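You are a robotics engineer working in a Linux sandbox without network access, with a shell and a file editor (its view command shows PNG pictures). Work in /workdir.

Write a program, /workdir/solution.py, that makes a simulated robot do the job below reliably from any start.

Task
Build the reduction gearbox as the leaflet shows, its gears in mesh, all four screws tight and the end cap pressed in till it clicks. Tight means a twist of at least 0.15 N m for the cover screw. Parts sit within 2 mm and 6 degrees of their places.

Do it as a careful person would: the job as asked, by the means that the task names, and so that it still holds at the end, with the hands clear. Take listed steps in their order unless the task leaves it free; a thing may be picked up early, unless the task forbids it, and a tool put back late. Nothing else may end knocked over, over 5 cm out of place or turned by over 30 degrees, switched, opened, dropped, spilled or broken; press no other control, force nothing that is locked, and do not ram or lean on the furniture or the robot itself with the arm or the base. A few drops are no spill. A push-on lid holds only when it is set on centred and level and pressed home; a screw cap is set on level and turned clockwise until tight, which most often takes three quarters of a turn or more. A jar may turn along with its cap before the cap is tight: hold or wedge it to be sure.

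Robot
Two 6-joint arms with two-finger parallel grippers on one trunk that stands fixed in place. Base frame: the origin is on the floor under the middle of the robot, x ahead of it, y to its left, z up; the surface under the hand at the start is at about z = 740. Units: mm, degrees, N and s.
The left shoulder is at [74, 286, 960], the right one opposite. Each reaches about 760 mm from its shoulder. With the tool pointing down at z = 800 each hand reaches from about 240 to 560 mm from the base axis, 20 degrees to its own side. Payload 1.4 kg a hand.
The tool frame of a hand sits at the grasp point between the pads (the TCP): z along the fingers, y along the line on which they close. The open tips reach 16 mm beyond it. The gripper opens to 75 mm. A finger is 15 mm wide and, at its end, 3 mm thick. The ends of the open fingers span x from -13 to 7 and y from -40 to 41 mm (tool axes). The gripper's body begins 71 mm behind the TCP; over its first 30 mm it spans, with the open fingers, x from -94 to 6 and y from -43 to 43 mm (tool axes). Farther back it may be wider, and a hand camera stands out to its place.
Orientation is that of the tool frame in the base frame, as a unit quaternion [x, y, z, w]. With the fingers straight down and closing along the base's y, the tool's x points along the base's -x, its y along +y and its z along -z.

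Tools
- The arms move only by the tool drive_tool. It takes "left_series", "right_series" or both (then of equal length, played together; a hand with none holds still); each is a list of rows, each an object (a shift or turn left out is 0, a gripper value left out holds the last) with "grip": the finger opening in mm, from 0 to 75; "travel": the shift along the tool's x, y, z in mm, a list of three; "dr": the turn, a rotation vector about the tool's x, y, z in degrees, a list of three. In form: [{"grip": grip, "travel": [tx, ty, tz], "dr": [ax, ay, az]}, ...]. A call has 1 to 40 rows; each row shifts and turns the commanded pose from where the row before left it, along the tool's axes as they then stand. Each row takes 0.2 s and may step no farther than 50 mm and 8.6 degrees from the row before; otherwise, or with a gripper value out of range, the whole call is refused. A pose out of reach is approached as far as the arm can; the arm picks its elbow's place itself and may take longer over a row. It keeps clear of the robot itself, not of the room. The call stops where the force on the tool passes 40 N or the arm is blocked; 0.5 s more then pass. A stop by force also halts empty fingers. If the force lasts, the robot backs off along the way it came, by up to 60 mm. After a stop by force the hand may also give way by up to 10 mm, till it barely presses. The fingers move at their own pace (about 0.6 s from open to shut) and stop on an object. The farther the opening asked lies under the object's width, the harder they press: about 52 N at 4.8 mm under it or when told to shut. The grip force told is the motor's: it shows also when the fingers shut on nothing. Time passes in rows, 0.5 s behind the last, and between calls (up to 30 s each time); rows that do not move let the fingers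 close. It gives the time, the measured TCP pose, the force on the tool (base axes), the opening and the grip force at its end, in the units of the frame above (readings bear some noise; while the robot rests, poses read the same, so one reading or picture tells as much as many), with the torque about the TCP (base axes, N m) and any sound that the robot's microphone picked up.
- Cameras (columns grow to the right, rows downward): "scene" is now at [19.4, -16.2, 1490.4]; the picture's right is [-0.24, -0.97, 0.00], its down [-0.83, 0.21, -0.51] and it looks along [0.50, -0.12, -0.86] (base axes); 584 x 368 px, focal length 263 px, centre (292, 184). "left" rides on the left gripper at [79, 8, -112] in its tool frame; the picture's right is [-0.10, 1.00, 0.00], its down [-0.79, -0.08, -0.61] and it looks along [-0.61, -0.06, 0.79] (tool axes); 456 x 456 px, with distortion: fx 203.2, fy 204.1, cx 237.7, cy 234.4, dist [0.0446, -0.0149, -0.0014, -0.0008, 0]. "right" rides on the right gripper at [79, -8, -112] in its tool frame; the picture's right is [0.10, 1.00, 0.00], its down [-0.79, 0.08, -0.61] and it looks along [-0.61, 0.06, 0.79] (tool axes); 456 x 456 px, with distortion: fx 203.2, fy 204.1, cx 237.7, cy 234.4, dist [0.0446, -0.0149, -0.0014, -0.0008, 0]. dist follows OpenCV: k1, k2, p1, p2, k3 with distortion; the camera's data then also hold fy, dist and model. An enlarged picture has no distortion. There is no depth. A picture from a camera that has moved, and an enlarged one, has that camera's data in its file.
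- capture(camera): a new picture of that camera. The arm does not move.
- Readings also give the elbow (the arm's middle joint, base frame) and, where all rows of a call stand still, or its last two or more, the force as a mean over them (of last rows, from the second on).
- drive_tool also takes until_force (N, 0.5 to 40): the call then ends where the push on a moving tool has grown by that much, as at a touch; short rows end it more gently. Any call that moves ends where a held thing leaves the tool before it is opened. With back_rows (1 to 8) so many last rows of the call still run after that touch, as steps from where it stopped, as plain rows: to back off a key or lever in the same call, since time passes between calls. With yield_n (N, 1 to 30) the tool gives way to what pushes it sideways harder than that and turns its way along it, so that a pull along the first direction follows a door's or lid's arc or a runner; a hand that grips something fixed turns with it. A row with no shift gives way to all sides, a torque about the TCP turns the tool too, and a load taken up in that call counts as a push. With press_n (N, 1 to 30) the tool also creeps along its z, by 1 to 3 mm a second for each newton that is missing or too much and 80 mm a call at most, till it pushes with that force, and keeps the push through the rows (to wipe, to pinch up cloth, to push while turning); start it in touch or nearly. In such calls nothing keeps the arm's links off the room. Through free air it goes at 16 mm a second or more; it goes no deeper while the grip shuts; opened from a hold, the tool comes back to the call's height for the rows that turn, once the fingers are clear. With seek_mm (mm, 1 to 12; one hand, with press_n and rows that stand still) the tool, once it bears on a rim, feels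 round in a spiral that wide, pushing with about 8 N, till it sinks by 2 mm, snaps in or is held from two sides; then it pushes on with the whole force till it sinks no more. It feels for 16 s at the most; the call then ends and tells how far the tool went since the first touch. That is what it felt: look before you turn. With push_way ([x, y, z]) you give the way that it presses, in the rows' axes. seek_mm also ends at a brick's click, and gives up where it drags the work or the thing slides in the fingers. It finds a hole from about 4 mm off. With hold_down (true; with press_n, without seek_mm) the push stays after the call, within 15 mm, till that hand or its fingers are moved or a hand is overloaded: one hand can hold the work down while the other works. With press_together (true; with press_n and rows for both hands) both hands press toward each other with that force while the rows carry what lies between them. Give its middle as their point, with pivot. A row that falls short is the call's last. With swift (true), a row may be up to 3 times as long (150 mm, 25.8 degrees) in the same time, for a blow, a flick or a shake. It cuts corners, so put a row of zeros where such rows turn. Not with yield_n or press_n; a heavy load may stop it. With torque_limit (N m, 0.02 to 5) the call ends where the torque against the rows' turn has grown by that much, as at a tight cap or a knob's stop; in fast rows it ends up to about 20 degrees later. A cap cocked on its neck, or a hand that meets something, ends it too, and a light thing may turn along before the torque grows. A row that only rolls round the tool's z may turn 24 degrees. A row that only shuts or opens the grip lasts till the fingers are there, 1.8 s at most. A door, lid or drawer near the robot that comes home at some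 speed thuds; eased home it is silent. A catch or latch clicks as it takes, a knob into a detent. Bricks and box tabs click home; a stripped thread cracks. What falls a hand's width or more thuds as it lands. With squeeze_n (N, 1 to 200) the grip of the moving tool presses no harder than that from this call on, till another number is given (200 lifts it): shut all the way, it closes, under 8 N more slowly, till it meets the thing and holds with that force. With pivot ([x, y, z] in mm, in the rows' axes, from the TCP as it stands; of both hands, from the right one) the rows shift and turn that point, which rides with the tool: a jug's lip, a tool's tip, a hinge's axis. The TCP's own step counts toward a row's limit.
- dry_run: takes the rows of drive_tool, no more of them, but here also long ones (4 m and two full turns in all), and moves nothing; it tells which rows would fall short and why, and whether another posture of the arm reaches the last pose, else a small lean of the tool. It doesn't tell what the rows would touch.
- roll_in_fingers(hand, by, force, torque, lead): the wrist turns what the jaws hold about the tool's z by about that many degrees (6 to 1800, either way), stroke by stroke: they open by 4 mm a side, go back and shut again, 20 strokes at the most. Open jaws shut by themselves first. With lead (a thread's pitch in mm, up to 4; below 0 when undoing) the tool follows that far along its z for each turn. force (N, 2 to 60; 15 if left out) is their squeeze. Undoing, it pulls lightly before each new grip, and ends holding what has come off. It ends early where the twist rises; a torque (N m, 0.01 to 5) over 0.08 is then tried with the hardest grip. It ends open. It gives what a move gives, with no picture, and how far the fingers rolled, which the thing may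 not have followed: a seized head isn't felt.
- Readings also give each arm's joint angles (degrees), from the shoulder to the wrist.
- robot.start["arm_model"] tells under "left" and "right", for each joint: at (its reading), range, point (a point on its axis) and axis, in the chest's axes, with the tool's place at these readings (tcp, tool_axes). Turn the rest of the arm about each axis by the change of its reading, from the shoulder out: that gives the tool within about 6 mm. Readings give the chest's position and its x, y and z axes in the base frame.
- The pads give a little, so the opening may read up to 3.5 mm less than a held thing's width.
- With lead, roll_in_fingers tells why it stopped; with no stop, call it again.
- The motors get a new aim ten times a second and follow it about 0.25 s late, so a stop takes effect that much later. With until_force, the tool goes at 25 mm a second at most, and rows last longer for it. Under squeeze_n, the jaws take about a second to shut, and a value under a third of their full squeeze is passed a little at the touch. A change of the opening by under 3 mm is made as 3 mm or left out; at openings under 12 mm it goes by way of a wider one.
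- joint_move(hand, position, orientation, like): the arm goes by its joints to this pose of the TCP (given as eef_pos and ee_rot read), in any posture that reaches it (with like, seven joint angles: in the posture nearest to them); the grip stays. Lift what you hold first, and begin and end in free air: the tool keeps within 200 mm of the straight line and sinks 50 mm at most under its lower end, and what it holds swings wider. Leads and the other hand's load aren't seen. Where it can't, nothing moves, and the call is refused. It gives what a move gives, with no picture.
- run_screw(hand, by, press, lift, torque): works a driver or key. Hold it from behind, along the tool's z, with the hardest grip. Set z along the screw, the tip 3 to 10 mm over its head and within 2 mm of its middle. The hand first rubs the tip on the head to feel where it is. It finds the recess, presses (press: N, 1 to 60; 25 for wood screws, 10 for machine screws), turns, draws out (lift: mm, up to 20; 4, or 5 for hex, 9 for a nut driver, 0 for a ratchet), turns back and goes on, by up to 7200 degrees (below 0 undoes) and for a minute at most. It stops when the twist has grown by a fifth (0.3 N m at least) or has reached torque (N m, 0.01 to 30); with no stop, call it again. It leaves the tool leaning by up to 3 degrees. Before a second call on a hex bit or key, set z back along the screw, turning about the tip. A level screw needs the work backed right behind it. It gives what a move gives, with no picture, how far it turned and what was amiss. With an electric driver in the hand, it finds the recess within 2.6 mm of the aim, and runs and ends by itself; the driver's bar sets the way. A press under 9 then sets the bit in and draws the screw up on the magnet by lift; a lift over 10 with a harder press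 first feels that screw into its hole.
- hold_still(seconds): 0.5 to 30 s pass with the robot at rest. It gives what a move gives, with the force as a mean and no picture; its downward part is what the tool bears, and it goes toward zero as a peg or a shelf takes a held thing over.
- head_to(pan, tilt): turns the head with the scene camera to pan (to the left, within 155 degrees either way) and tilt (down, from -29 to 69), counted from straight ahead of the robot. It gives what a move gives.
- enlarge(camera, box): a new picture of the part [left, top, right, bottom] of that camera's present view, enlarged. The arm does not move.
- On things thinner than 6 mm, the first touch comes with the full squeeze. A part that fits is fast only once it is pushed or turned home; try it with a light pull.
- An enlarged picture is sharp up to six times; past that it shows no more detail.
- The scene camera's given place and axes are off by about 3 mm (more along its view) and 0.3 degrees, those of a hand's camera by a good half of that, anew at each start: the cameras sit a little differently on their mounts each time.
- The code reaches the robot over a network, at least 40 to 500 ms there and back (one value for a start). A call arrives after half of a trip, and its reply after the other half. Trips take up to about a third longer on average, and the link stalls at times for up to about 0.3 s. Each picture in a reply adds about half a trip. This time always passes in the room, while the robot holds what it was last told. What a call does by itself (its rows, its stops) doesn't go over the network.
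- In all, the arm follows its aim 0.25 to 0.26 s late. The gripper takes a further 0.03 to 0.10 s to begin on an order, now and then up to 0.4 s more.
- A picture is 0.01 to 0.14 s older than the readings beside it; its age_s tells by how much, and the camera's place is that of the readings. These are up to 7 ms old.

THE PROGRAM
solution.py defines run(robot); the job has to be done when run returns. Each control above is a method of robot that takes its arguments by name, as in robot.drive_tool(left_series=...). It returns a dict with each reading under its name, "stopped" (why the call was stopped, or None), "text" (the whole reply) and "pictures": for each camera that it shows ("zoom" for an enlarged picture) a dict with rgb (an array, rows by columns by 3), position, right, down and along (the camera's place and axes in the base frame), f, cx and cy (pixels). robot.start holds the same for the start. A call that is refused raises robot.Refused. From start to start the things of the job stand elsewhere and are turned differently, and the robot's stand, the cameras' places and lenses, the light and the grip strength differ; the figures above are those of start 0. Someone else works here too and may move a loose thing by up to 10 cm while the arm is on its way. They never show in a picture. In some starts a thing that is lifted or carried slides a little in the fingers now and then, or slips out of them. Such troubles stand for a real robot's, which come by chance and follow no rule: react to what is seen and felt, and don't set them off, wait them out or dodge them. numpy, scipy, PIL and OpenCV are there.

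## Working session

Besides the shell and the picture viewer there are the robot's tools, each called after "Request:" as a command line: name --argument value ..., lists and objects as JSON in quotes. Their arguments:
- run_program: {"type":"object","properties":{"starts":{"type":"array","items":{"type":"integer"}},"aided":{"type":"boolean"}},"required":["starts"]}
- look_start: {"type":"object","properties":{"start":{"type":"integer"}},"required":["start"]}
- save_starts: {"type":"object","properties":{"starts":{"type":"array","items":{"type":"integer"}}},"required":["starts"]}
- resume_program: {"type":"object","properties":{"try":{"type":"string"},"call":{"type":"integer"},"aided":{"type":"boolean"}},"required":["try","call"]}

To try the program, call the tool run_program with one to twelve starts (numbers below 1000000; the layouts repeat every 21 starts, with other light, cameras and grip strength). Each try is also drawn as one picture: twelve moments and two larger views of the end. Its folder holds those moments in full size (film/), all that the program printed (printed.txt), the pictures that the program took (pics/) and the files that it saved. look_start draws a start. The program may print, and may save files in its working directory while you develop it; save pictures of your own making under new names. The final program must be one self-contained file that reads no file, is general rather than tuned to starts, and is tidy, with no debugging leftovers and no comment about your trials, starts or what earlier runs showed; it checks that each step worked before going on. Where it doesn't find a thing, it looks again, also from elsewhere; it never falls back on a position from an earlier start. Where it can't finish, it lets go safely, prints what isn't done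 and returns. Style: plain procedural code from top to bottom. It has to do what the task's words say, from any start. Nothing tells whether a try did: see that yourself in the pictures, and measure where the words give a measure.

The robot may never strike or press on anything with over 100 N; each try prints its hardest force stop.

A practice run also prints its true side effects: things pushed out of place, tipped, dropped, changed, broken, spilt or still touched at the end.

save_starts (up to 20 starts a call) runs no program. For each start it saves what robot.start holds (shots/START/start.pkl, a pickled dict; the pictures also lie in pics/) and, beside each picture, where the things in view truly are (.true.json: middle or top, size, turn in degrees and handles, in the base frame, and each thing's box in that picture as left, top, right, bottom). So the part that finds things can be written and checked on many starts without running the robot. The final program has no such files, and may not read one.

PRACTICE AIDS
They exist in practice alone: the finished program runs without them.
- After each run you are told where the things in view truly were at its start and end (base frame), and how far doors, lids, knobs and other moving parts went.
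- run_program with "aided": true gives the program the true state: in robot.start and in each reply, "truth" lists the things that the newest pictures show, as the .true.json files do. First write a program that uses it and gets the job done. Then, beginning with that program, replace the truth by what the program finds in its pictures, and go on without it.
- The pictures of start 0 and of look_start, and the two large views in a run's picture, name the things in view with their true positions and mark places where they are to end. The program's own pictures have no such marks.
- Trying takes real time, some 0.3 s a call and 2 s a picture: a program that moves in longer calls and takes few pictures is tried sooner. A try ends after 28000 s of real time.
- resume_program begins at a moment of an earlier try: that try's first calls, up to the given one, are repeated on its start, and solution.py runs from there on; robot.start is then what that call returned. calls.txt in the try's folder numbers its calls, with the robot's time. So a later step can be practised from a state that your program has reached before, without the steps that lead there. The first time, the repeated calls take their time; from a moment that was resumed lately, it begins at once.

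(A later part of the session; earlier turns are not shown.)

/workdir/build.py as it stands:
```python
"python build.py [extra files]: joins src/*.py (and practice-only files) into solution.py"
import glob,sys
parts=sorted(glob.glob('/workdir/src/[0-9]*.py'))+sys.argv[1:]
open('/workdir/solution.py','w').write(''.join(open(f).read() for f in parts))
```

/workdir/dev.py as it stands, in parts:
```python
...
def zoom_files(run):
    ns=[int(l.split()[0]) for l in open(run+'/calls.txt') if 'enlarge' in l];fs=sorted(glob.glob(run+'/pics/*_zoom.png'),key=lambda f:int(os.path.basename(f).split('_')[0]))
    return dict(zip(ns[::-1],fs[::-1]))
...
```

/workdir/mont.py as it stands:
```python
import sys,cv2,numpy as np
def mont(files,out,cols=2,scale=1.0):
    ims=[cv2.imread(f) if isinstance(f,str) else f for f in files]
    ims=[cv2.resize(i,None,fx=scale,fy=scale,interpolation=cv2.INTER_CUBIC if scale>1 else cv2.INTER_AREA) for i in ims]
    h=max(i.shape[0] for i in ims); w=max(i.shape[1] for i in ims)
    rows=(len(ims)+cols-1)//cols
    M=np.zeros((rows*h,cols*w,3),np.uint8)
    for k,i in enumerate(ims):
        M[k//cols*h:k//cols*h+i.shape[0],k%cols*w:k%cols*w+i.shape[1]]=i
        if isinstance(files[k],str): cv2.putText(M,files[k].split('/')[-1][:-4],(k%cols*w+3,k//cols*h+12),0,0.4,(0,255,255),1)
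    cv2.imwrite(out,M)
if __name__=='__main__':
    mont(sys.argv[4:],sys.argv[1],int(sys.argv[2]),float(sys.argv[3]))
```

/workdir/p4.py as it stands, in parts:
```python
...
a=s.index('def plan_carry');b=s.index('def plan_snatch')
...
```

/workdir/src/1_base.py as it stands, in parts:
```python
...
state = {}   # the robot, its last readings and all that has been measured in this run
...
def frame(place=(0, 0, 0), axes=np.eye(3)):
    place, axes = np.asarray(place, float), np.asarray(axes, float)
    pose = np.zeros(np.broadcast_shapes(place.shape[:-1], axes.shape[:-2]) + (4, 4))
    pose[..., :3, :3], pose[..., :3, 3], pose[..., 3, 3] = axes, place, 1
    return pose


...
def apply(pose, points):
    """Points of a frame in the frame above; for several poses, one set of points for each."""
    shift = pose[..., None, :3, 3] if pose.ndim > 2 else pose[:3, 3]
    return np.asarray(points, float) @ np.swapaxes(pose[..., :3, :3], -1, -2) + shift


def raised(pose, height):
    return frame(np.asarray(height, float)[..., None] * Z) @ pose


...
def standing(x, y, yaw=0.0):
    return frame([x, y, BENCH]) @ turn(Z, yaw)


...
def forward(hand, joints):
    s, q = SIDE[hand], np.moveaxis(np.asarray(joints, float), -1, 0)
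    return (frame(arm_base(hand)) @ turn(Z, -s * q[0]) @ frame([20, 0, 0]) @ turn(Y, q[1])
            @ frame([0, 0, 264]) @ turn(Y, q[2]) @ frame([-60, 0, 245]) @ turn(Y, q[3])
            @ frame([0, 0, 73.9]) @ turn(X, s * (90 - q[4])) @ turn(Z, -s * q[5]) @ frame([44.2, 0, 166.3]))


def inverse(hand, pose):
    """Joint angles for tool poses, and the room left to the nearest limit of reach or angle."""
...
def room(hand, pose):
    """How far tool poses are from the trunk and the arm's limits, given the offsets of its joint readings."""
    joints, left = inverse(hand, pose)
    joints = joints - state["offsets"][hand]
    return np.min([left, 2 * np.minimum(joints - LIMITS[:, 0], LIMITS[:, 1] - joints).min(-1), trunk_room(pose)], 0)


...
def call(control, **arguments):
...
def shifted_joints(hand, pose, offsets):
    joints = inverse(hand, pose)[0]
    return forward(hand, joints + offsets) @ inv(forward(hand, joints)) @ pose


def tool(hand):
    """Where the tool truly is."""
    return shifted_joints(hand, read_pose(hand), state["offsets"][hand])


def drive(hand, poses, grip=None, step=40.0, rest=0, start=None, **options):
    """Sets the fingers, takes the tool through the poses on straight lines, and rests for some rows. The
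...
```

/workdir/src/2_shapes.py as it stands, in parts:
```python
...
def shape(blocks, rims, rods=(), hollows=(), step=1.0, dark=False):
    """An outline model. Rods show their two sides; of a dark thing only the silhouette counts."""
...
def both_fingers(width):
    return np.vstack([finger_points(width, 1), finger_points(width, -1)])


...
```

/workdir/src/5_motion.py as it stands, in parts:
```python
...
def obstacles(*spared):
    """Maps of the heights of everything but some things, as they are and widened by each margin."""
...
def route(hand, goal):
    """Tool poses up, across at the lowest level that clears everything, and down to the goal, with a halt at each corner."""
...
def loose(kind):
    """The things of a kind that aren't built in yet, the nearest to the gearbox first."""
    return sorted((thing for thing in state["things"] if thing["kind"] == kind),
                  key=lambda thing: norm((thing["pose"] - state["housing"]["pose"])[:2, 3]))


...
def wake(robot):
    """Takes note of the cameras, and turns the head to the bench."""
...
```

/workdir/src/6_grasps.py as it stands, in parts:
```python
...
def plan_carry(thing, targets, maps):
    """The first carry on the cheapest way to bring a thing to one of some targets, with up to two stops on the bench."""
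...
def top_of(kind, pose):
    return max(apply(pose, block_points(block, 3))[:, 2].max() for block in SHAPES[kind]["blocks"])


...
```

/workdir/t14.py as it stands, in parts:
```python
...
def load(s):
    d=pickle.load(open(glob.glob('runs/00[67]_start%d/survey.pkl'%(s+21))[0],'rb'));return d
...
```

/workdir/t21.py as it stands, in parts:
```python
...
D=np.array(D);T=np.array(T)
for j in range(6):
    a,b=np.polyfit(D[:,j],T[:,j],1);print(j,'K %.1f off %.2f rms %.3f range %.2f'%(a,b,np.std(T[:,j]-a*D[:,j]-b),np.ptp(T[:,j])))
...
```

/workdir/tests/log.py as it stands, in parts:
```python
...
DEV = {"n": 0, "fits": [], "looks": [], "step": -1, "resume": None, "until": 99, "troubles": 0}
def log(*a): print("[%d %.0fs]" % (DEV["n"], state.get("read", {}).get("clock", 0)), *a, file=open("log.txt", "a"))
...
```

View /workdir/v/a.png

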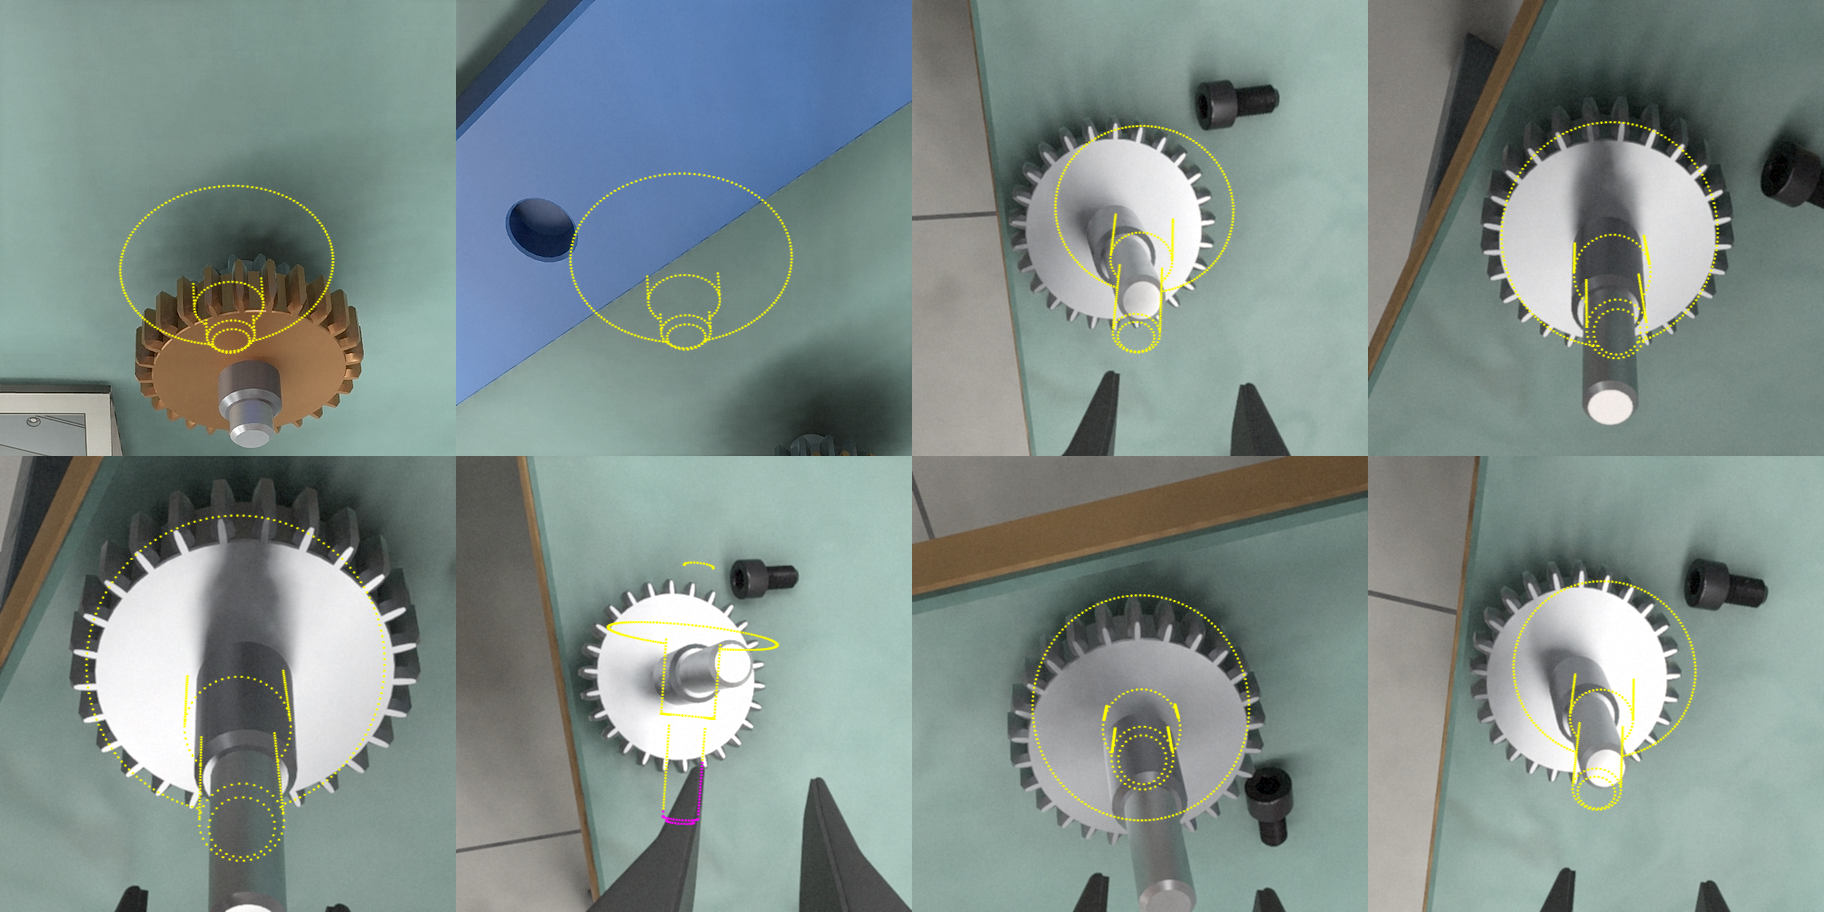

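```bash
cd /workdir && sed -n 124,146p runs/047_start155/calls.txt | cut -c1-260; python - <<'E'
from dev import *
run='runs/047_start155'
F=pickle.load(open(run+'/fits.pkl','rb'));L={l[0]:l for l in pickle.load(open(run+'/looks.pkl','rb'))}
Zf=zoom_files(run)
for n in (127,144,161,178,195):
    x=[x for x in F if x[0]==n]
    if not x: continue
    x=x[0];j=json.load(open(Zf[n][:-4]+'.json'))
    print(n,x[2][:3,3],x[2][:3,2],x[3],x[4],'guess',L[n][1][0][:3,3] if n in L else None,'| json',j['position'],j['along'],j.get('age_s'),Zf[n])
E
```

```text
124 192.5 s enlarge
125 193.3 s enlarge
126 198.0 s drive_tool
127 198.2 s enlarge
128 204.4 s drive_tool
129 204.5 s enlarge
130 204.6 s enlarge
131 204.7 s enlarge
132 204.8 s enlarge
133 204.9 s enlarge
134 204.9 s enlarge
135 225.4 s drive_tool
136 225.4 s enlarge
137 226.2 s enlarge
138 226.5 s enlarge
139 229.8 s drive_tool
140 229.9 s enlarge
141 233.1 s drive_tool
142 233.1 s enlarge
143 239.4 s drive_tool
144 239.5 s enlarge
145 245.5 s drive_tool
146 245.6 s enlarge
127 [558.08 293.42 891.59] [ 0.96 -0.06 -0.27] 631.6 [226.3 571.5] guess [691.4  288.44 740.13] | json [568.5, 280.8, 900.3] [0.9792, -0.0609, -0.1934] 0.021 runs/047_start155/pics/149_zoom.png
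144 [569.47 361.47 899.42] [ 0.81 -0.51 -0.31] 649.8 [264.3 590.8] guess [677.54 297.86 740.05] | json [579.5, 350.7, 908.0] [0.8309, -0.5028, -0.2385] 0.053 runs/047_start155/pics/169_zoom.png
161 [543.26 269.8  904.52] [ 0.92  0.21 -0.32] 655.8 [171.7 614.8] guess [641.19 284.2  770.95] | json [554.4, 258.3, 914.2] [0.9444, 0.2175, -0.2465] 0.042 runs/047_start155/pics/188_zoom.png
```

```bash
cd /workdir && ls runs/047_start155/pics | sed -n 145,172p | tr '\n' ' '; python - <<'E'
from dev import *
run='runs/047_start155/pics/'
fs=sorted(glob.glob(run+'*.png'),key=lambda f:int(os.path.basename(f).split('_')[0]))
sel=[f for f in fs if int(os.path.basename(f).split('_')[0]) in (148,149,167,168,169)]
print(sel)
Zf=zoom_files('runs/047_start155')
ims=[cv2.resize(cv2.imread(f),(584,456)) if 0 else cv2.imread(f) for f in [Zf[n] for n in (7,8,132,140,142,144)]]
ims=[cv2.copyMakeBorder(i,0,456-i.shape[0],0,584-i.shape[1],0) for i in ims]
mont(ims,'v/a.png',3,1)
E
```

```text
156_zoom.json 156_zoom.png 157_zoom.json 157_zoom.png 160_zoom.json 160_zoom.png 161_zoom.json 161_zoom.png 162_zoom.json 162_zoom.png 164_zoom.json 164_zoom.png 166_zoom.json 166_zoom.png 169_zoom.json 169_zoom.png 171_zoom.json 171_zoom.png 172_zoom.json 172_zoom.png 173_zoom.json 173_zoom.png 174_zoom.json 174_zoom.png 175_zoom.json 175_zoom.png 176_zoom.json 176_zoom.png ['runs/047_start155/pics/149_zoom.png', 'runs/047_start155/pics/169_zoom.png']
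```

View /workdir/v/a.png

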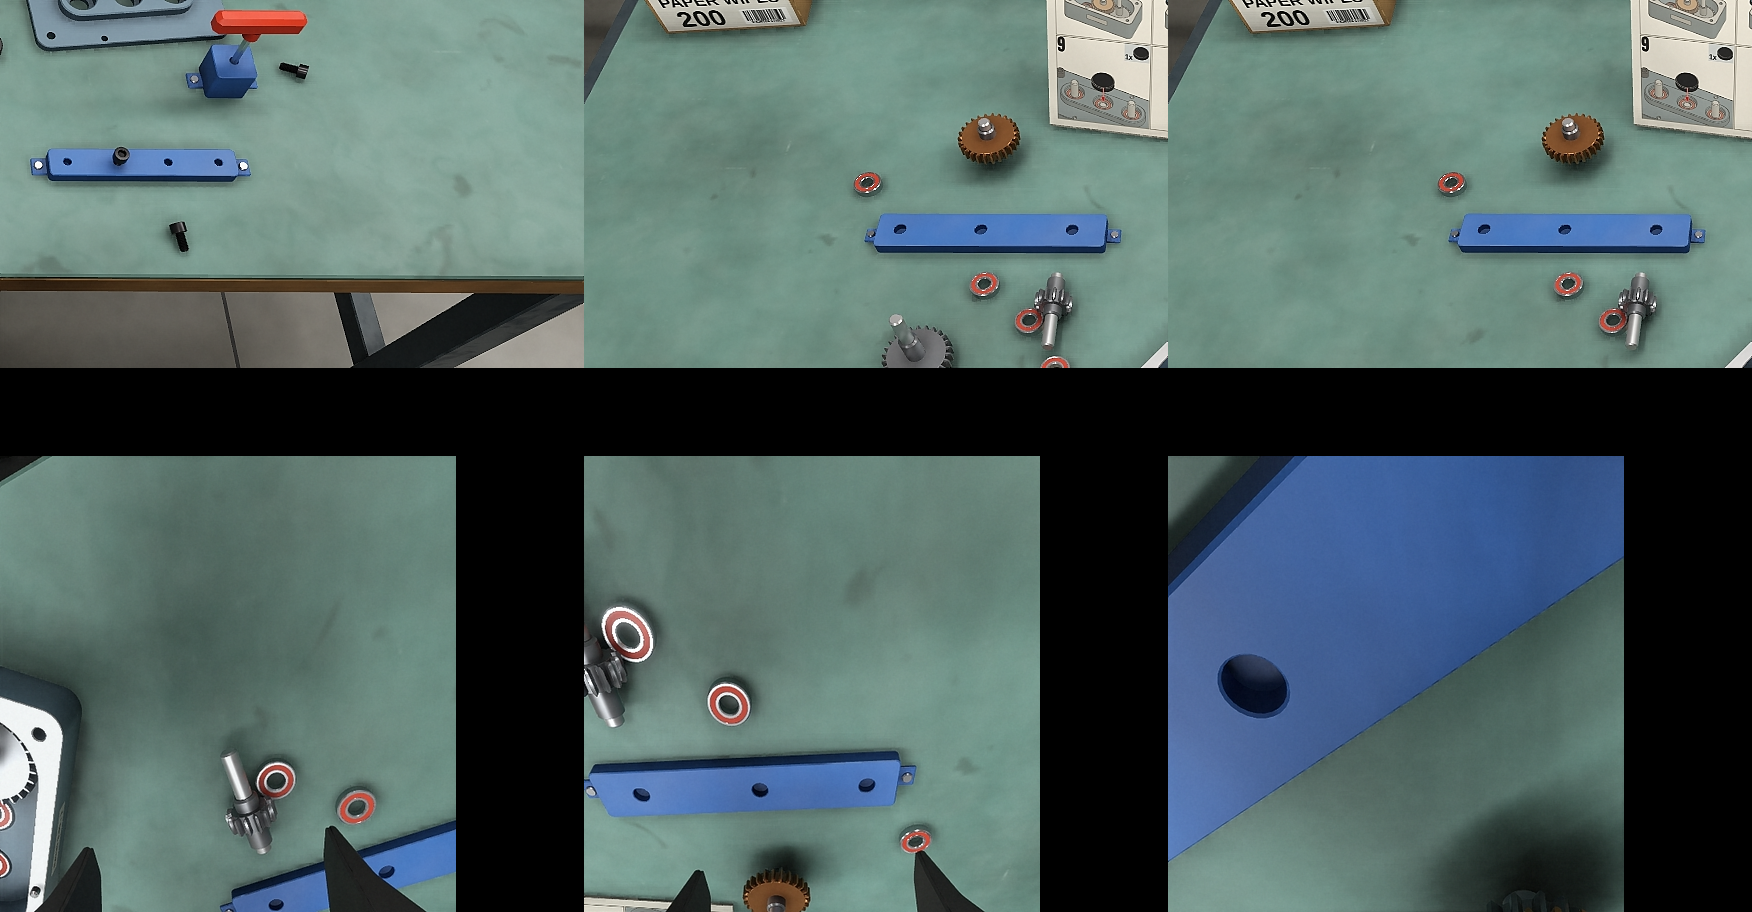

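```bash
cd /workdir && cp solution.py /tmp/sol047.py && cat > solution.py <<'E'
import numpy as np
def run(robot):
    def show(r,t):
        print(t,r.get("clock"),r.get("left_eef_pos"),r.get("left_ee_rot"),r.get("left_joint angles"),r.get("left_contact_force"),r.get("left_wrist_torque"))
    show(robot.start,"start"); print(robot.start["text"][:1500])
    for k in range(3):
        r=robot.capture(camera="left"); show(r,"cap")
        r=robot.hold_still(seconds=1.0); show(r,"hold")
    robot.capture(camera="scene")
E
```

```text
(no output)
```

Request:
resume_program --try "047_start155" --call 143

```text
start 155: the program ran to its end; ended at 245 s after 7 calls; force stops 1, the hardest at 40 N; side effects: none; picture: runs/048_start155/film.png
truly, at the start (base frame, mm): gearbox housing middle [443.0, 28.0, 769.0], turned -39.0 degrees; sealed bearing middle [538.0, 268.0, 744.0], turned 107.0 degrees; sealed bearing middle [609.0, 38.0, 744.0], turned 50.0 degrees; sealed bearing middle [445.0, 190.0, 744.0], turned 0.0 degrees; sealed bearing middle [497.0, 220.0, 744.0], turned 102.0 degrees; sealed bearing middle [394.0, 218.0, 744.0], turned -80.0 degrees; sealed bearing middle [664.0, 408.0, 744.0], turned 107.0 degrees; output shaft middle [452.0, 312.0, 780.0], turned -165.0 degrees; cluster gear shaft middle [703.0, 283.0, 768.0], turned -173.0 degrees; input pinion shaft middle [502.0, 197.0, 757.0], turned -90.0 degrees; gearbox cover middle [578.0, -262.0, 749.0], turned 95.0 degrees; end cap middle [524.0, -121.0, 746.0], turned 67.0 degrees; cover screw middle [451.0, -111.0, 745.0], turned -30.0 degrees; cover screw middle [400.0, -228.0, 756.0], turned -90.0 degrees; cover screw middle [333.0, -273.0, 745.0], turned 138.0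 degrees; cover screw middle [501.0, -408.0, 745.0], turned 115.0 degrees
truly, at the end (base frame, mm): gearbox housing middle [443.0, 28.0, 769.0], turned -39.0 degrees; sealed bearing middle [538.0, 268.0, 744.0], turned 107.0 degrees; sealed bearing middle [443.0, 28.0, 751.0], turned 42.0 degrees; sealed bearing middle [478.0, -1.0, 751.0], turned -38.0 degrees; sealed bearing middle [497.0, 220.0, 744.0], turned 102.0 degrees; sealed bearing middle [664.0, 408.0, 744.0], turned 107.0 degrees; output shaft middle [408.0, 57.0, 788.0], turned 156.0 degrees; cluster gear shaft middle [703.0, 283.0, 768.0], turned -173.0 degrees; input pinion shaft middle [502.0, 197.0, 757.0], turned -90.0 degrees; gearbox cover middle [578.0, -262.0, 749.0], turned 95.0 degrees; end cap middle [524.0, -121.0, 746.0], turned 67.0 degrees; leaflet middle [811.0, 9.0, 873.0], turned -99.0 degrees; carton of paper wipes middle [955.0, 620.0, 780.0], turned -85.0 degrees
start 239.4 [693.4, 283.7, 872.2] [0.25, 0.908, -0.04, 0.335] [-0.5, 72.9, 0.0, 19.7, 50.3, 75.8, -26.5] [-5.1, 0.2, 0.5] [0.01, -0.04, 0.05]
clock: 239.4
left_eef_pos: [693.4, 283.7, 872.2]
left_ee_rot: [0.25, 0.908, -0.04, 0.335]
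left_contact_force: [-5.1, 0.2, 0.5]
left_wrist_torque: [0.01, -0.04, 0.05]
left_opening: 28.6
left_grip_force: 0.0
left_joint angles: [-0.5, 72.9, 0.0, 19.7, 50.3, 75.8, -26.5]
left_elbow: [332.1, 302.0, 1038.2]
right_eef_pos: [87.6, -580.0, 1001.2]
right_ee_rot: [0.667, 0.745, -0.019, 0.017]
right_contact_force: [0.1, 0.2, 0.5]
right_wrist_torque: [0.01, 0.01, -0.02]
right_opening: 75.0
right_grip_force: 0.0
right_joint angles: [-84.1, 9.1, 0.0, 89.5, 78.5, 90.3, -0.4]
right_elbow: [65.9, -361.1, 1221.2]
left joints allow a turn about the tool's z of: [90.0, 0.0]
chest position: [-0.0, 0.1, 960.0]
chest axes: [[1.0, 0.0, 0.0], [0.0, 1.0, 0.0], [0.0, 0.0, 1.0]]
head pan, tilt: [0.1, 57.9]
cap None None None None None None
hold 241.3 [671.0, 283.4, 825.0] [0.246, 0.925, -0.066, 0.282] [-0.8, 72.7, 0.0, 28.1, 48.9, 74.5, -26.5] [-26.0, -0.8, -5.0] [0.02, -0.05, 0.02]
cap None None None None None None
hold 243.0 [675.8, 283.3, 834.1] [0.248, 0.921, -0.062, 0.295] [-0.8, 72.1, 0.0, 27.7, 48.4, 74.5, -26.5] [9.0, 0.6, 0.2] [-0.02, 0.05, 0.01]
cap None None None None None None
hold 244.6 [675.8, 283.3, 834.2] [0.248, 0.921, -0.062, 0.295] [-0.8, 72.1, 0.0, 27.7, 48.4, 74.5, -26.5] [7.7, -0.1, 0.2] [0.01, 0.07, -0.02]
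```

```bash
cd /workdir && tail -12 runs/048_start155/calls.txt; ls runs/048_start155/pics | tail; python - <<'E'
from dev import *
run='runs/048_start155/pics/'
fs=sorted(glob.glob(run+'*.png'),key=lambda f:int(os.path.basename(f).split('_')[0]))[-7:]
for f in fs:
    j=json.load(open(f[:-4]+'.json'));print(f,j['position'],j['along'],j.get('age_s'))
ims=[cv2.imread(f) for f in fs]
ims=[cv2.copyMakeBorder(i,0,456-i.shape[0],0,584-i.shape[1],0) for i in ims]
mont(ims,'v/a.png',4,.8)
E
```

```text
139 229.8 s drive_tool
140 229.9 s enlarge
141 233.1 s drive_tool
142 233.1 s enlarge
143 239.4 s drive_tool
144 239.4 s capture
145 241.3 s hold_still
146 241.4 s capture
147 243.0 s hold_still
148 243.0 s capture
149 244.6 s hold_still
150 244.7 s capture
170_left.json
170_left.png
172_left.json
172_left.png
174_left.json
174_left.png
176_scene.json
176_scene.png
runs/048_start155/pics/170_left.png [579.8, 351.0, 908.1] [0.8316, -0.5025, -0.2366] 0.029
runs/048_start155/pics/172_left.png [561.9, 351.9, 871.4] [0.7917, -0.514, -0.3299] 0.053
runs/048_start155/pics/174_left.png [566.7, 352.1, 880.3] [0.8035, -0.5134, -0.3014] 0.043
runs/048_start155/pics/176_scene.png [22.9, 0.1, 1492.0] [0.531, 0.0009, -0.8474] 0.021
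```

View /workdir/v/a.png

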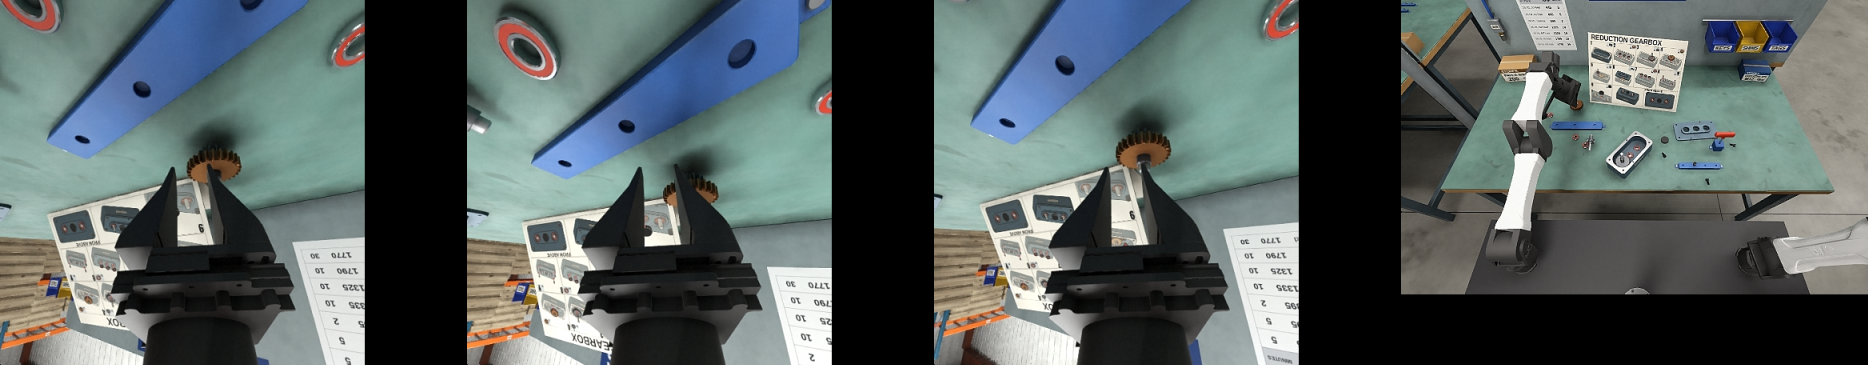

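```bash
cd /workdir && cat > tests/e.py <<'E'
DEV["resume"] = ("047_start155", 5)
def watch(hand, what):
    out = []
    for k in range(8):
        p = call("capture", camera=hand)["pictures"][hand]
        rgb = np.asarray(p["rgb"], float)
        m = (rgb[..., 0] > 1.35 * rgb[..., 1]) & (rgb[..., 1] > 1.35 * rgb[..., 2]) & (rgb[..., 0] > 50)
        m[:, :150] = m[300:] = False
        at = np.argwhere(m)
        out.append("%s/%.1f" % (np.percentile(at[:, 0], 5).round() if len(at) else None, np.degrees(np.arcsin(p["along"][2]))))
        if k in (3, 5): call("hold_still", seconds=0.5); out.append("|%.1f" % state["read"]["clock"])
    log(what, " ".join(out), state["read"][hand + "_joint angles"], state["read"][hand + "_eef_pos"])
def run(robot):
    wake(robot)
    state["parked"] = {"right"}
    thing = loose("cluster")[0]; thing["pose"] = standing(678, 298)
    plan = plan_carry(thing, [state["housing"]["pose"] @ frame([0, 0, 6.6])], obstacles(thing))
    hand, grasp, pose = "left", plan["grasp"], thing["pose"]
    above = top_of("cluster", pose) - apply(pose @ grasp, both_fingers(0))[:, 2].min()
    goal, start = raised(pose @ grasp, above + 35), tool(hand)
    r = route(hand, goal)
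    log("goal", goal[:3, 3], inverse(hand, goal)[0], room(hand, goal))
    for p in r: log("  ", p[:3, 3].round(), inverse(hand, shifted_joints(hand, p, -state["offsets"][hand]))[0].round())
    def back(): drive(hand, route(hand, start), step=30, grip=75)
    drive(hand, r, step=45, grip=29, rest=1); log("read", state["read"]["left_joint angles"], tool(hand)[:3, 3]); watch(hand, "as is")
    back()
    drive(hand, route(hand, goal), step=45, grip=29, rest=1); log("read", state["read"]["left_joint angles"], tool(hand)[:3, 3]); watch(hand, "again")
    back()
    r = route(hand, goal)
    drive(hand, r[:-1], step=45, grip=29, rest=1); log("read", state["read"]["left_joint angles"], tool(hand)[:3, 3]); watch(hand, "top only")
    drive(hand, r[-1:], step=10, rest=1); log("read", state["read"]["left_joint angles"], tool(hand)[:3, 3]); watch(hand, "slow down")
    print(open("log.txt").read()[-3500:])
E
python build.py tests/log.py tests/e.py
```

```text
(no output)
```

Request:
resume_program --try "047_start155" --call 141

```text
start 155: the program ran to its end; ended at 264 s after 46 calls; force stops 0; side effects: none; picture: runs/049_start155/film.png
truly, at the start (base frame, mm): gearbox housing middle [443.0, 28.0, 769.0], turned -39.0 degrees; sealed bearing middle [538.0, 268.0, 744.0], turned 107.0 degrees; sealed bearing middle [609.0, 38.0, 744.0], turned 50.0 degrees; sealed bearing middle [445.0, 190.0, 744.0], turned 0.0 degrees; sealed bearing middle [497.0, 220.0, 744.0], turned 102.0 degrees; sealed bearing middle [394.0, 218.0, 744.0], turned -80.0 degrees; sealed bearing middle [664.0, 408.0, 744.0], turned 107.0 degrees; output shaft middle [452.0, 312.0, 780.0], turned -165.0 degrees; cluster gear shaft middle [703.0, 283.0, 768.0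], turned -173.0 degrees; input pinion shaft middle [502.0, 197.0, 757.0], turned -90.0 degrees; gearbox cover middle [578.0, -262.0, 749.0], turned 95.0 degrees; end cap middle [524.0, -121.0, 746.0], turned 67.0 degrees; cover screw middle [451.0, -111.0, 745.0], turned -30.0 degrees; cover screw middle [400.0, -228.0, 756.0], turned -90.0 degrees; cover screw middle [333.0, -273.0, 745.0], turned 138.0 degrees; cover screw middle [501.0, -408.0, 745.0], turned 115.0 degrees
truly, at the end (base frame, mm): gearbox housing middle [443.0, 28.0, 769.0], turned -39.0 degrees; sealed bearing middle [538.0, 268.0, 744.0], turned 107.0 degrees; sealed bearing middle [443.0, 28.0, 751.0], turned 42.0 degrees; sealed bearing middle [478.0, -1.0, 751.0], turned -38.0 degrees; sealed bearing middle [497.0, 220.0, 744.0], turned 102.0 degrees; sealed bearing middle [664.0, 408.0, 744.0], turned 107.0 degrees; output shaft middle [408.0, 57.0, 788.0], turned 156.0 degrees; cluster gear shaft middle [703.0, 283.0, 768.0], turned -173.0 degrees; input pinion shaft middle [502.0, 197.0, 757.0], turned -90.0 degrees; gearbox cover middle [578.0, -262.0, 749.0], turned 95.0 degrees; end cap middle [524.0, -121.0, 746.0], turned 67.0 degrees; leaflet middle [811.0, 9.0, 873.0], turned -99.0 degrees; carton of paper wipes middle [955.0, 620.0, 780.0], turned -85.0 degrees
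[125 233s]  plan cluster [678. 298. 740.] lean 0 left cost 1.78 final w 17.1 gap 6 tilts 35 35 0.3s
[125 233s] goal [673.   298.   847.05] [ 0.21 64.97 39.36 40.67 90.12  0.17] 12.82411210367934
[125 233s]    [499. 326. 921.] [-2. 33. 73. 54. 90.  2.]
[125 233s]    [499. 326. 921.] [-2. 33. 73. 54. 90.  2.]
[125 233s]    [539. 322. 908.] [-2. 39. 66. 51. 90.  2.]
[125 233s]    [577. 318. 894.] [-1. 45. 59. 47. 90.  2.]
[125 233s]    [612. 312. 879.] [-0. 52. 53. 44. 90.  2.]
[125 233s]    [644. 305. 863.] [ 0. 58. 46. 40. 90.  2.]
[125 233s]    [673. 298. 847.] [ 1. 64. 39. 37. 90.  2.]
[125 233s]    [673. 298. 847.] [ 1. 64. 39. 37. 90.  2.]
[125 233s]    [673. 298. 847.] [ 1. 64. 39. 37. 90.  2.]
[126 237s] read [1.3, 64.0, 0.0, 39.1, 36.6, 90.2, 2.4] [675.04 296.42 847.79]
[136 240s] as is 114.0/-11.8 110.0/-11.7 109.0/-11.7 57.0/-11.7 |238.2 110.0/-11.7 109.0/-11.7 |239.5 109.0/-11.6 110.0/-11.6 [1.3, 64.0, 0.0, 38.7, 36.6, 90.2, 2.4] [692.7, 284.1, 869.6]
[138 247s] read [1.2, 62.4, 0.0, 41.6, 35.8, 90.1, 2.1] [671.52 297.92 849.59]
[148 250s] again 116.0/-12.1 117.0/-12.1 116.0/-12.1 118.0/-12.1 |248.5 116.0/-12.1 117.0/-12.1 |249.8 118.0/-12.1 116.0/-12.1 [1.2, 62.5, 0.0, 41.5, 35.8, 90.1, 2.1] [687.9, 285.8, 869.3]
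[150 257s] read [1.3, 63.1, 0.0, 41.3, 36.2, 90.2, 2.0] [669.4  296.44 843.38]
[160 260s] top only 127.0/-12.7 126.0/-12.7 126.0/-12.7 125.0/-12.7 |258.6 125.0/-12.6 124.0/-12.6 |259.8 125.0/-12.6 123.0/-12.6 [1.3, 63.1, 0.0, 40.9, 36.2, 90.2, 2.0] [687.3, 284.2, 865.3]
[161 261s] read [1.1, 64.1, 0.0, 38.2, 37.2, 90.1, 2.0] [676.03 298.29 851.41]
[171 264s] slow down 109.0/-11.7 107.0/-11.7 108.0/-11.7 109.0/-11.7 |262.4 107.0/-11.7 108.0/-11.7 |263.7 109.0/-11.7 108.0/-11.7 [1.1, 64.1, 0.0, 38.1, 37.2, 90.1, 2.0] [692.4, 286.1, 871.4]
```

```bash
cd /workdir && python - <<'E'
s=open('tests/e.py').read()
i=s.index('def run(robot)')
s=s[:i].replace('range(8)','range(6)').replace('(3, 5)','(3,)')+'''def run(robot):
    wake(robot)
    state["parked"] = {"right"}
    hand = "left"; start = tool(hand)
    def back(): drive(hand, route(hand, start), step=30, grip=75)
    for side, roll in ((75.8, -26.5), (90, 0)):
      for e in (30, 26, 22, 18):
        d = (e - 19.7) / 2
        goal = forward(hand, np.array([-0.5, 71 - d, e, 50 - d, side, roll]) + state["offsets"][hand])
        drive(hand, route(hand, goal), step=45, grip=29, rest=1); log("read", state["read"]["left_joint angles"], (tool(hand) - goal)[:3, 3], "room %.1f" % room(hand, goal)); watch(hand, "e %d" % e)
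        back()
    print(open("log.txt").read()[-3500:])
'''
open('tests/e.py','w').write(s)
E
python build.py tests/log.py tests/e.py
```

```text
(no output)
```

Request:
resume_program --try "047_start155" --call 141

```text
start 155: the program ran to its end; ended at 301 s after 72 calls; force stops 5, the hardest at 40 N; side effects: none; picture: runs/050_start155/film.png
truly, at the start (base frame, mm): gearbox housing middle [443.0, 28.0, 769.0], turned -39.0 degrees; sealed bearing middle [538.0, 268.0, 744.0], turned 107.0 degrees; sealed bearing middle [609.0, 38.0, 744.0], turned 50.0 degrees; sealed bearing middle [445.0, 190.0, 744.0], turned 0.0 degrees; sealed bearing middle [497.0, 220.0, 744.0], turned 102.0 degrees; sealed bearing middle [394.0, 218.0, 744.0], turned -80.0 degrees; sealed bearing middle [664.0, 408.0, 744.0], turned 107.0 degrees; output shaft middle [452.0, 312.0, 780.0], turned -165.0 degrees; cluster gear shaft middle [703.0, 283.0, 768.0], turned -173.0 degrees; input pinion shaft middle [502.0, 197.0, 757.0], turned -90.0 degrees; gearbox cover middle [578.0, -262.0, 749.0], turned 95.0 degrees; end cap middle [524.0, -121.0, 746.0], turned 67.0 degrees; cover screw middle [451.0, -111.0, 745.0], turned -30.0 degrees; cover screw middle [400.0, -228.0, 756.0], turned -90.0 degrees; cover screw middle [333.0, -273.0, 745.0], turned 138.0 degrees; cover screw middle [501.0, -408.0, 745.0], turned 115.0 degrees
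truly, at the end (base frame, mm): gearbox housing middle [443.0, 28.0, 769.0], turned -39.0 degrees; sealed bearing middle [538.0, 268.0, 744.0], turned 107.0 degrees; sealed bearing middle [443.0, 28.0, 751.0], turned 42.0 degrees; sealed bearing middle [478.0, -1.0, 751.0], turned -38.0 degrees; sealed bearing middle [497.0, 220.0, 744.0], turned 102.0 degrees; sealed bearing middle [664.0, 408.0, 744.0], turned 107.0 degrees; output shaft middle [408.0, 57.0, 788.0], turned 156.0 degrees; cluster gear shaft middle [703.0, 283.0, 768.0], turned -173.0 degrees; input pinion shaft middle [502.0, 197.0, 757.0], turned -90.0 degrees; gearbox cover middle [578.0, -262.0, 749.0], turned 95.0 degrees; end cap middle [524.0, -121.0, 746.0], turned 67.0 degrees; leaflet middle [811.0, 9.0, 873.0], turned -99.0 degrees
1.0/-11.3 [-0.4, 66.5, 0.0, 28.4, 45.5, 76.1, -26.0] [693.8, 282.9, 893.7]
[135 245s] read [-0.5, 64.4, 0.0, 32.8, 42.6, 76.3, -26.3] [-0.88  1.43  1.49] room 3.0
[142 247s] e 26 127.0/-11.3 121.0/-11.3 115.0/-11.3 109.0/-11.3 |246.8 87.0/-11.1 86.0/-11.1 [-0.5, 64.5, 0.0, 32.5, 42.8, 76.3, -26.3] [694.0, 285.2, 895.3]
[144 255s] read [-0.4, 67.0, 0.0, 26.7, 45.0, 76.3, -26.3] [4.49 0.04 7.89] room 1.4
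[151 256s] e 22 18.0/-10.2 27.0/-10.8 32.0/-11.2 29.0/-11.4 |256.1 111.0/-11.6 110.0/-12.1 [-0.4, 67.6, 0.0, 26.7, 46.0, 76.3, -26.4] [696.4, 283.9, 892.6]
[152 258s] STOP stopped in row 2 (left hand): the force on the tool passed its limit at 40 N (the readings
[152 258s]    SHORT [-165.   29.   81.] at [665. 296. 841.] 10
[153 261s] read [-0.5, 68.6, 0.0, 22.9, 46.3, 75.6, -26.5] [ 7.68 -0.05 12.85] room 0.4
[160 263s] e 18 98.0/-9.2 107.0/-9.7 121.0/-10.3 136.0/-14.0 |263.3 123.0/-13.6 122.0/-13.6 [-0.6, 68.4, 0.0, 28.6, 46.0, 75.6, -26.5] [689.0, 283.8, 872.0]
[161 265s] STOP stopped in row 2 (left hand): the force on the tool passed its limit at 40 N (the readings
[161 265s]    SHORT [-170.   30.   81.] at [669. 295. 841.] 10
[162 266s] STOP stopped in row 2 (left hand): the force on the tool passed its limit at 40 N (the readings
[162 266s]    SHORT [ 8. 22. 38.] at [665. 295. 831.] 8
[162 266s] read [-0.6, 70.7, 0.0, 27.7, 47.9, 75.6, -26.5] [ -7.67 -22.14 -37.96] room 5.3
[169 268s] e 30 152.0/-16.1 141.0/-15.9 136.0/-16.0 135.0/-16.1 |267.7 148.0/-15.7 148.0/-15.7 [-0.6, 69.1, 0.0, 30.1, 46.2, 75.6, -26.4] [682.3, 283.8, 854.1]
[171 275s] read [-0.6, 66.7, 0.0, 27.6, 44.9, 90.2, -0.1] [4.36 2.33 5.65] room 3.0
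[178 277s] e 26 165.0/-11.6 171.0/-11.5 174.0/-11.2 177.0/-12.0 |276.7 134.0/-12.9 128.0/-12.9 [-0.6, 67.1, 0.0, 27.8, 45.6, 90.2, 0.0] [691.3, 307.3, 888.4]
[180 284s] read [-0.6, 67.4, 0.0, 26.6, 45.4, 89.8, 0.1] [3.17 0.8  4.44] room 1.4
[185 287s] STOP stopped (left hand): the force on the tool passed its limit at 40 N (the readings are from
[187 287s] e 22 179.0/-11.7 183.0/-11.6 189.0/-11.6 194.0/-11.8 |286.6 206.0/-21.6 199.0/-21.1 [-0.6, 70.8, 0.0, 28.2, 50.0, 89.8, 0.1] [666.9, 306.4, 839.1]
[189 294s] read [-0.6, 68.8, 0.0, 23.0, 46.9, 89.9, 0.4] [5.7  0.65 9.05] room 0.4
[194 296s] STOP stopped (left hand): the force on the tool passed its limit at 40 N (the readings are from
[196 296s] e 18 181.0/-10.9 187.0/-11.1 196.0/-11.4 201.0/-11.4 |296.2 165.0/-15.8 162.0/-17.0 [-0.6, 68.7, 0.0, 27.2, 47.1, 89.9, 0.3] [685.3, 305.9, 871.8]
```

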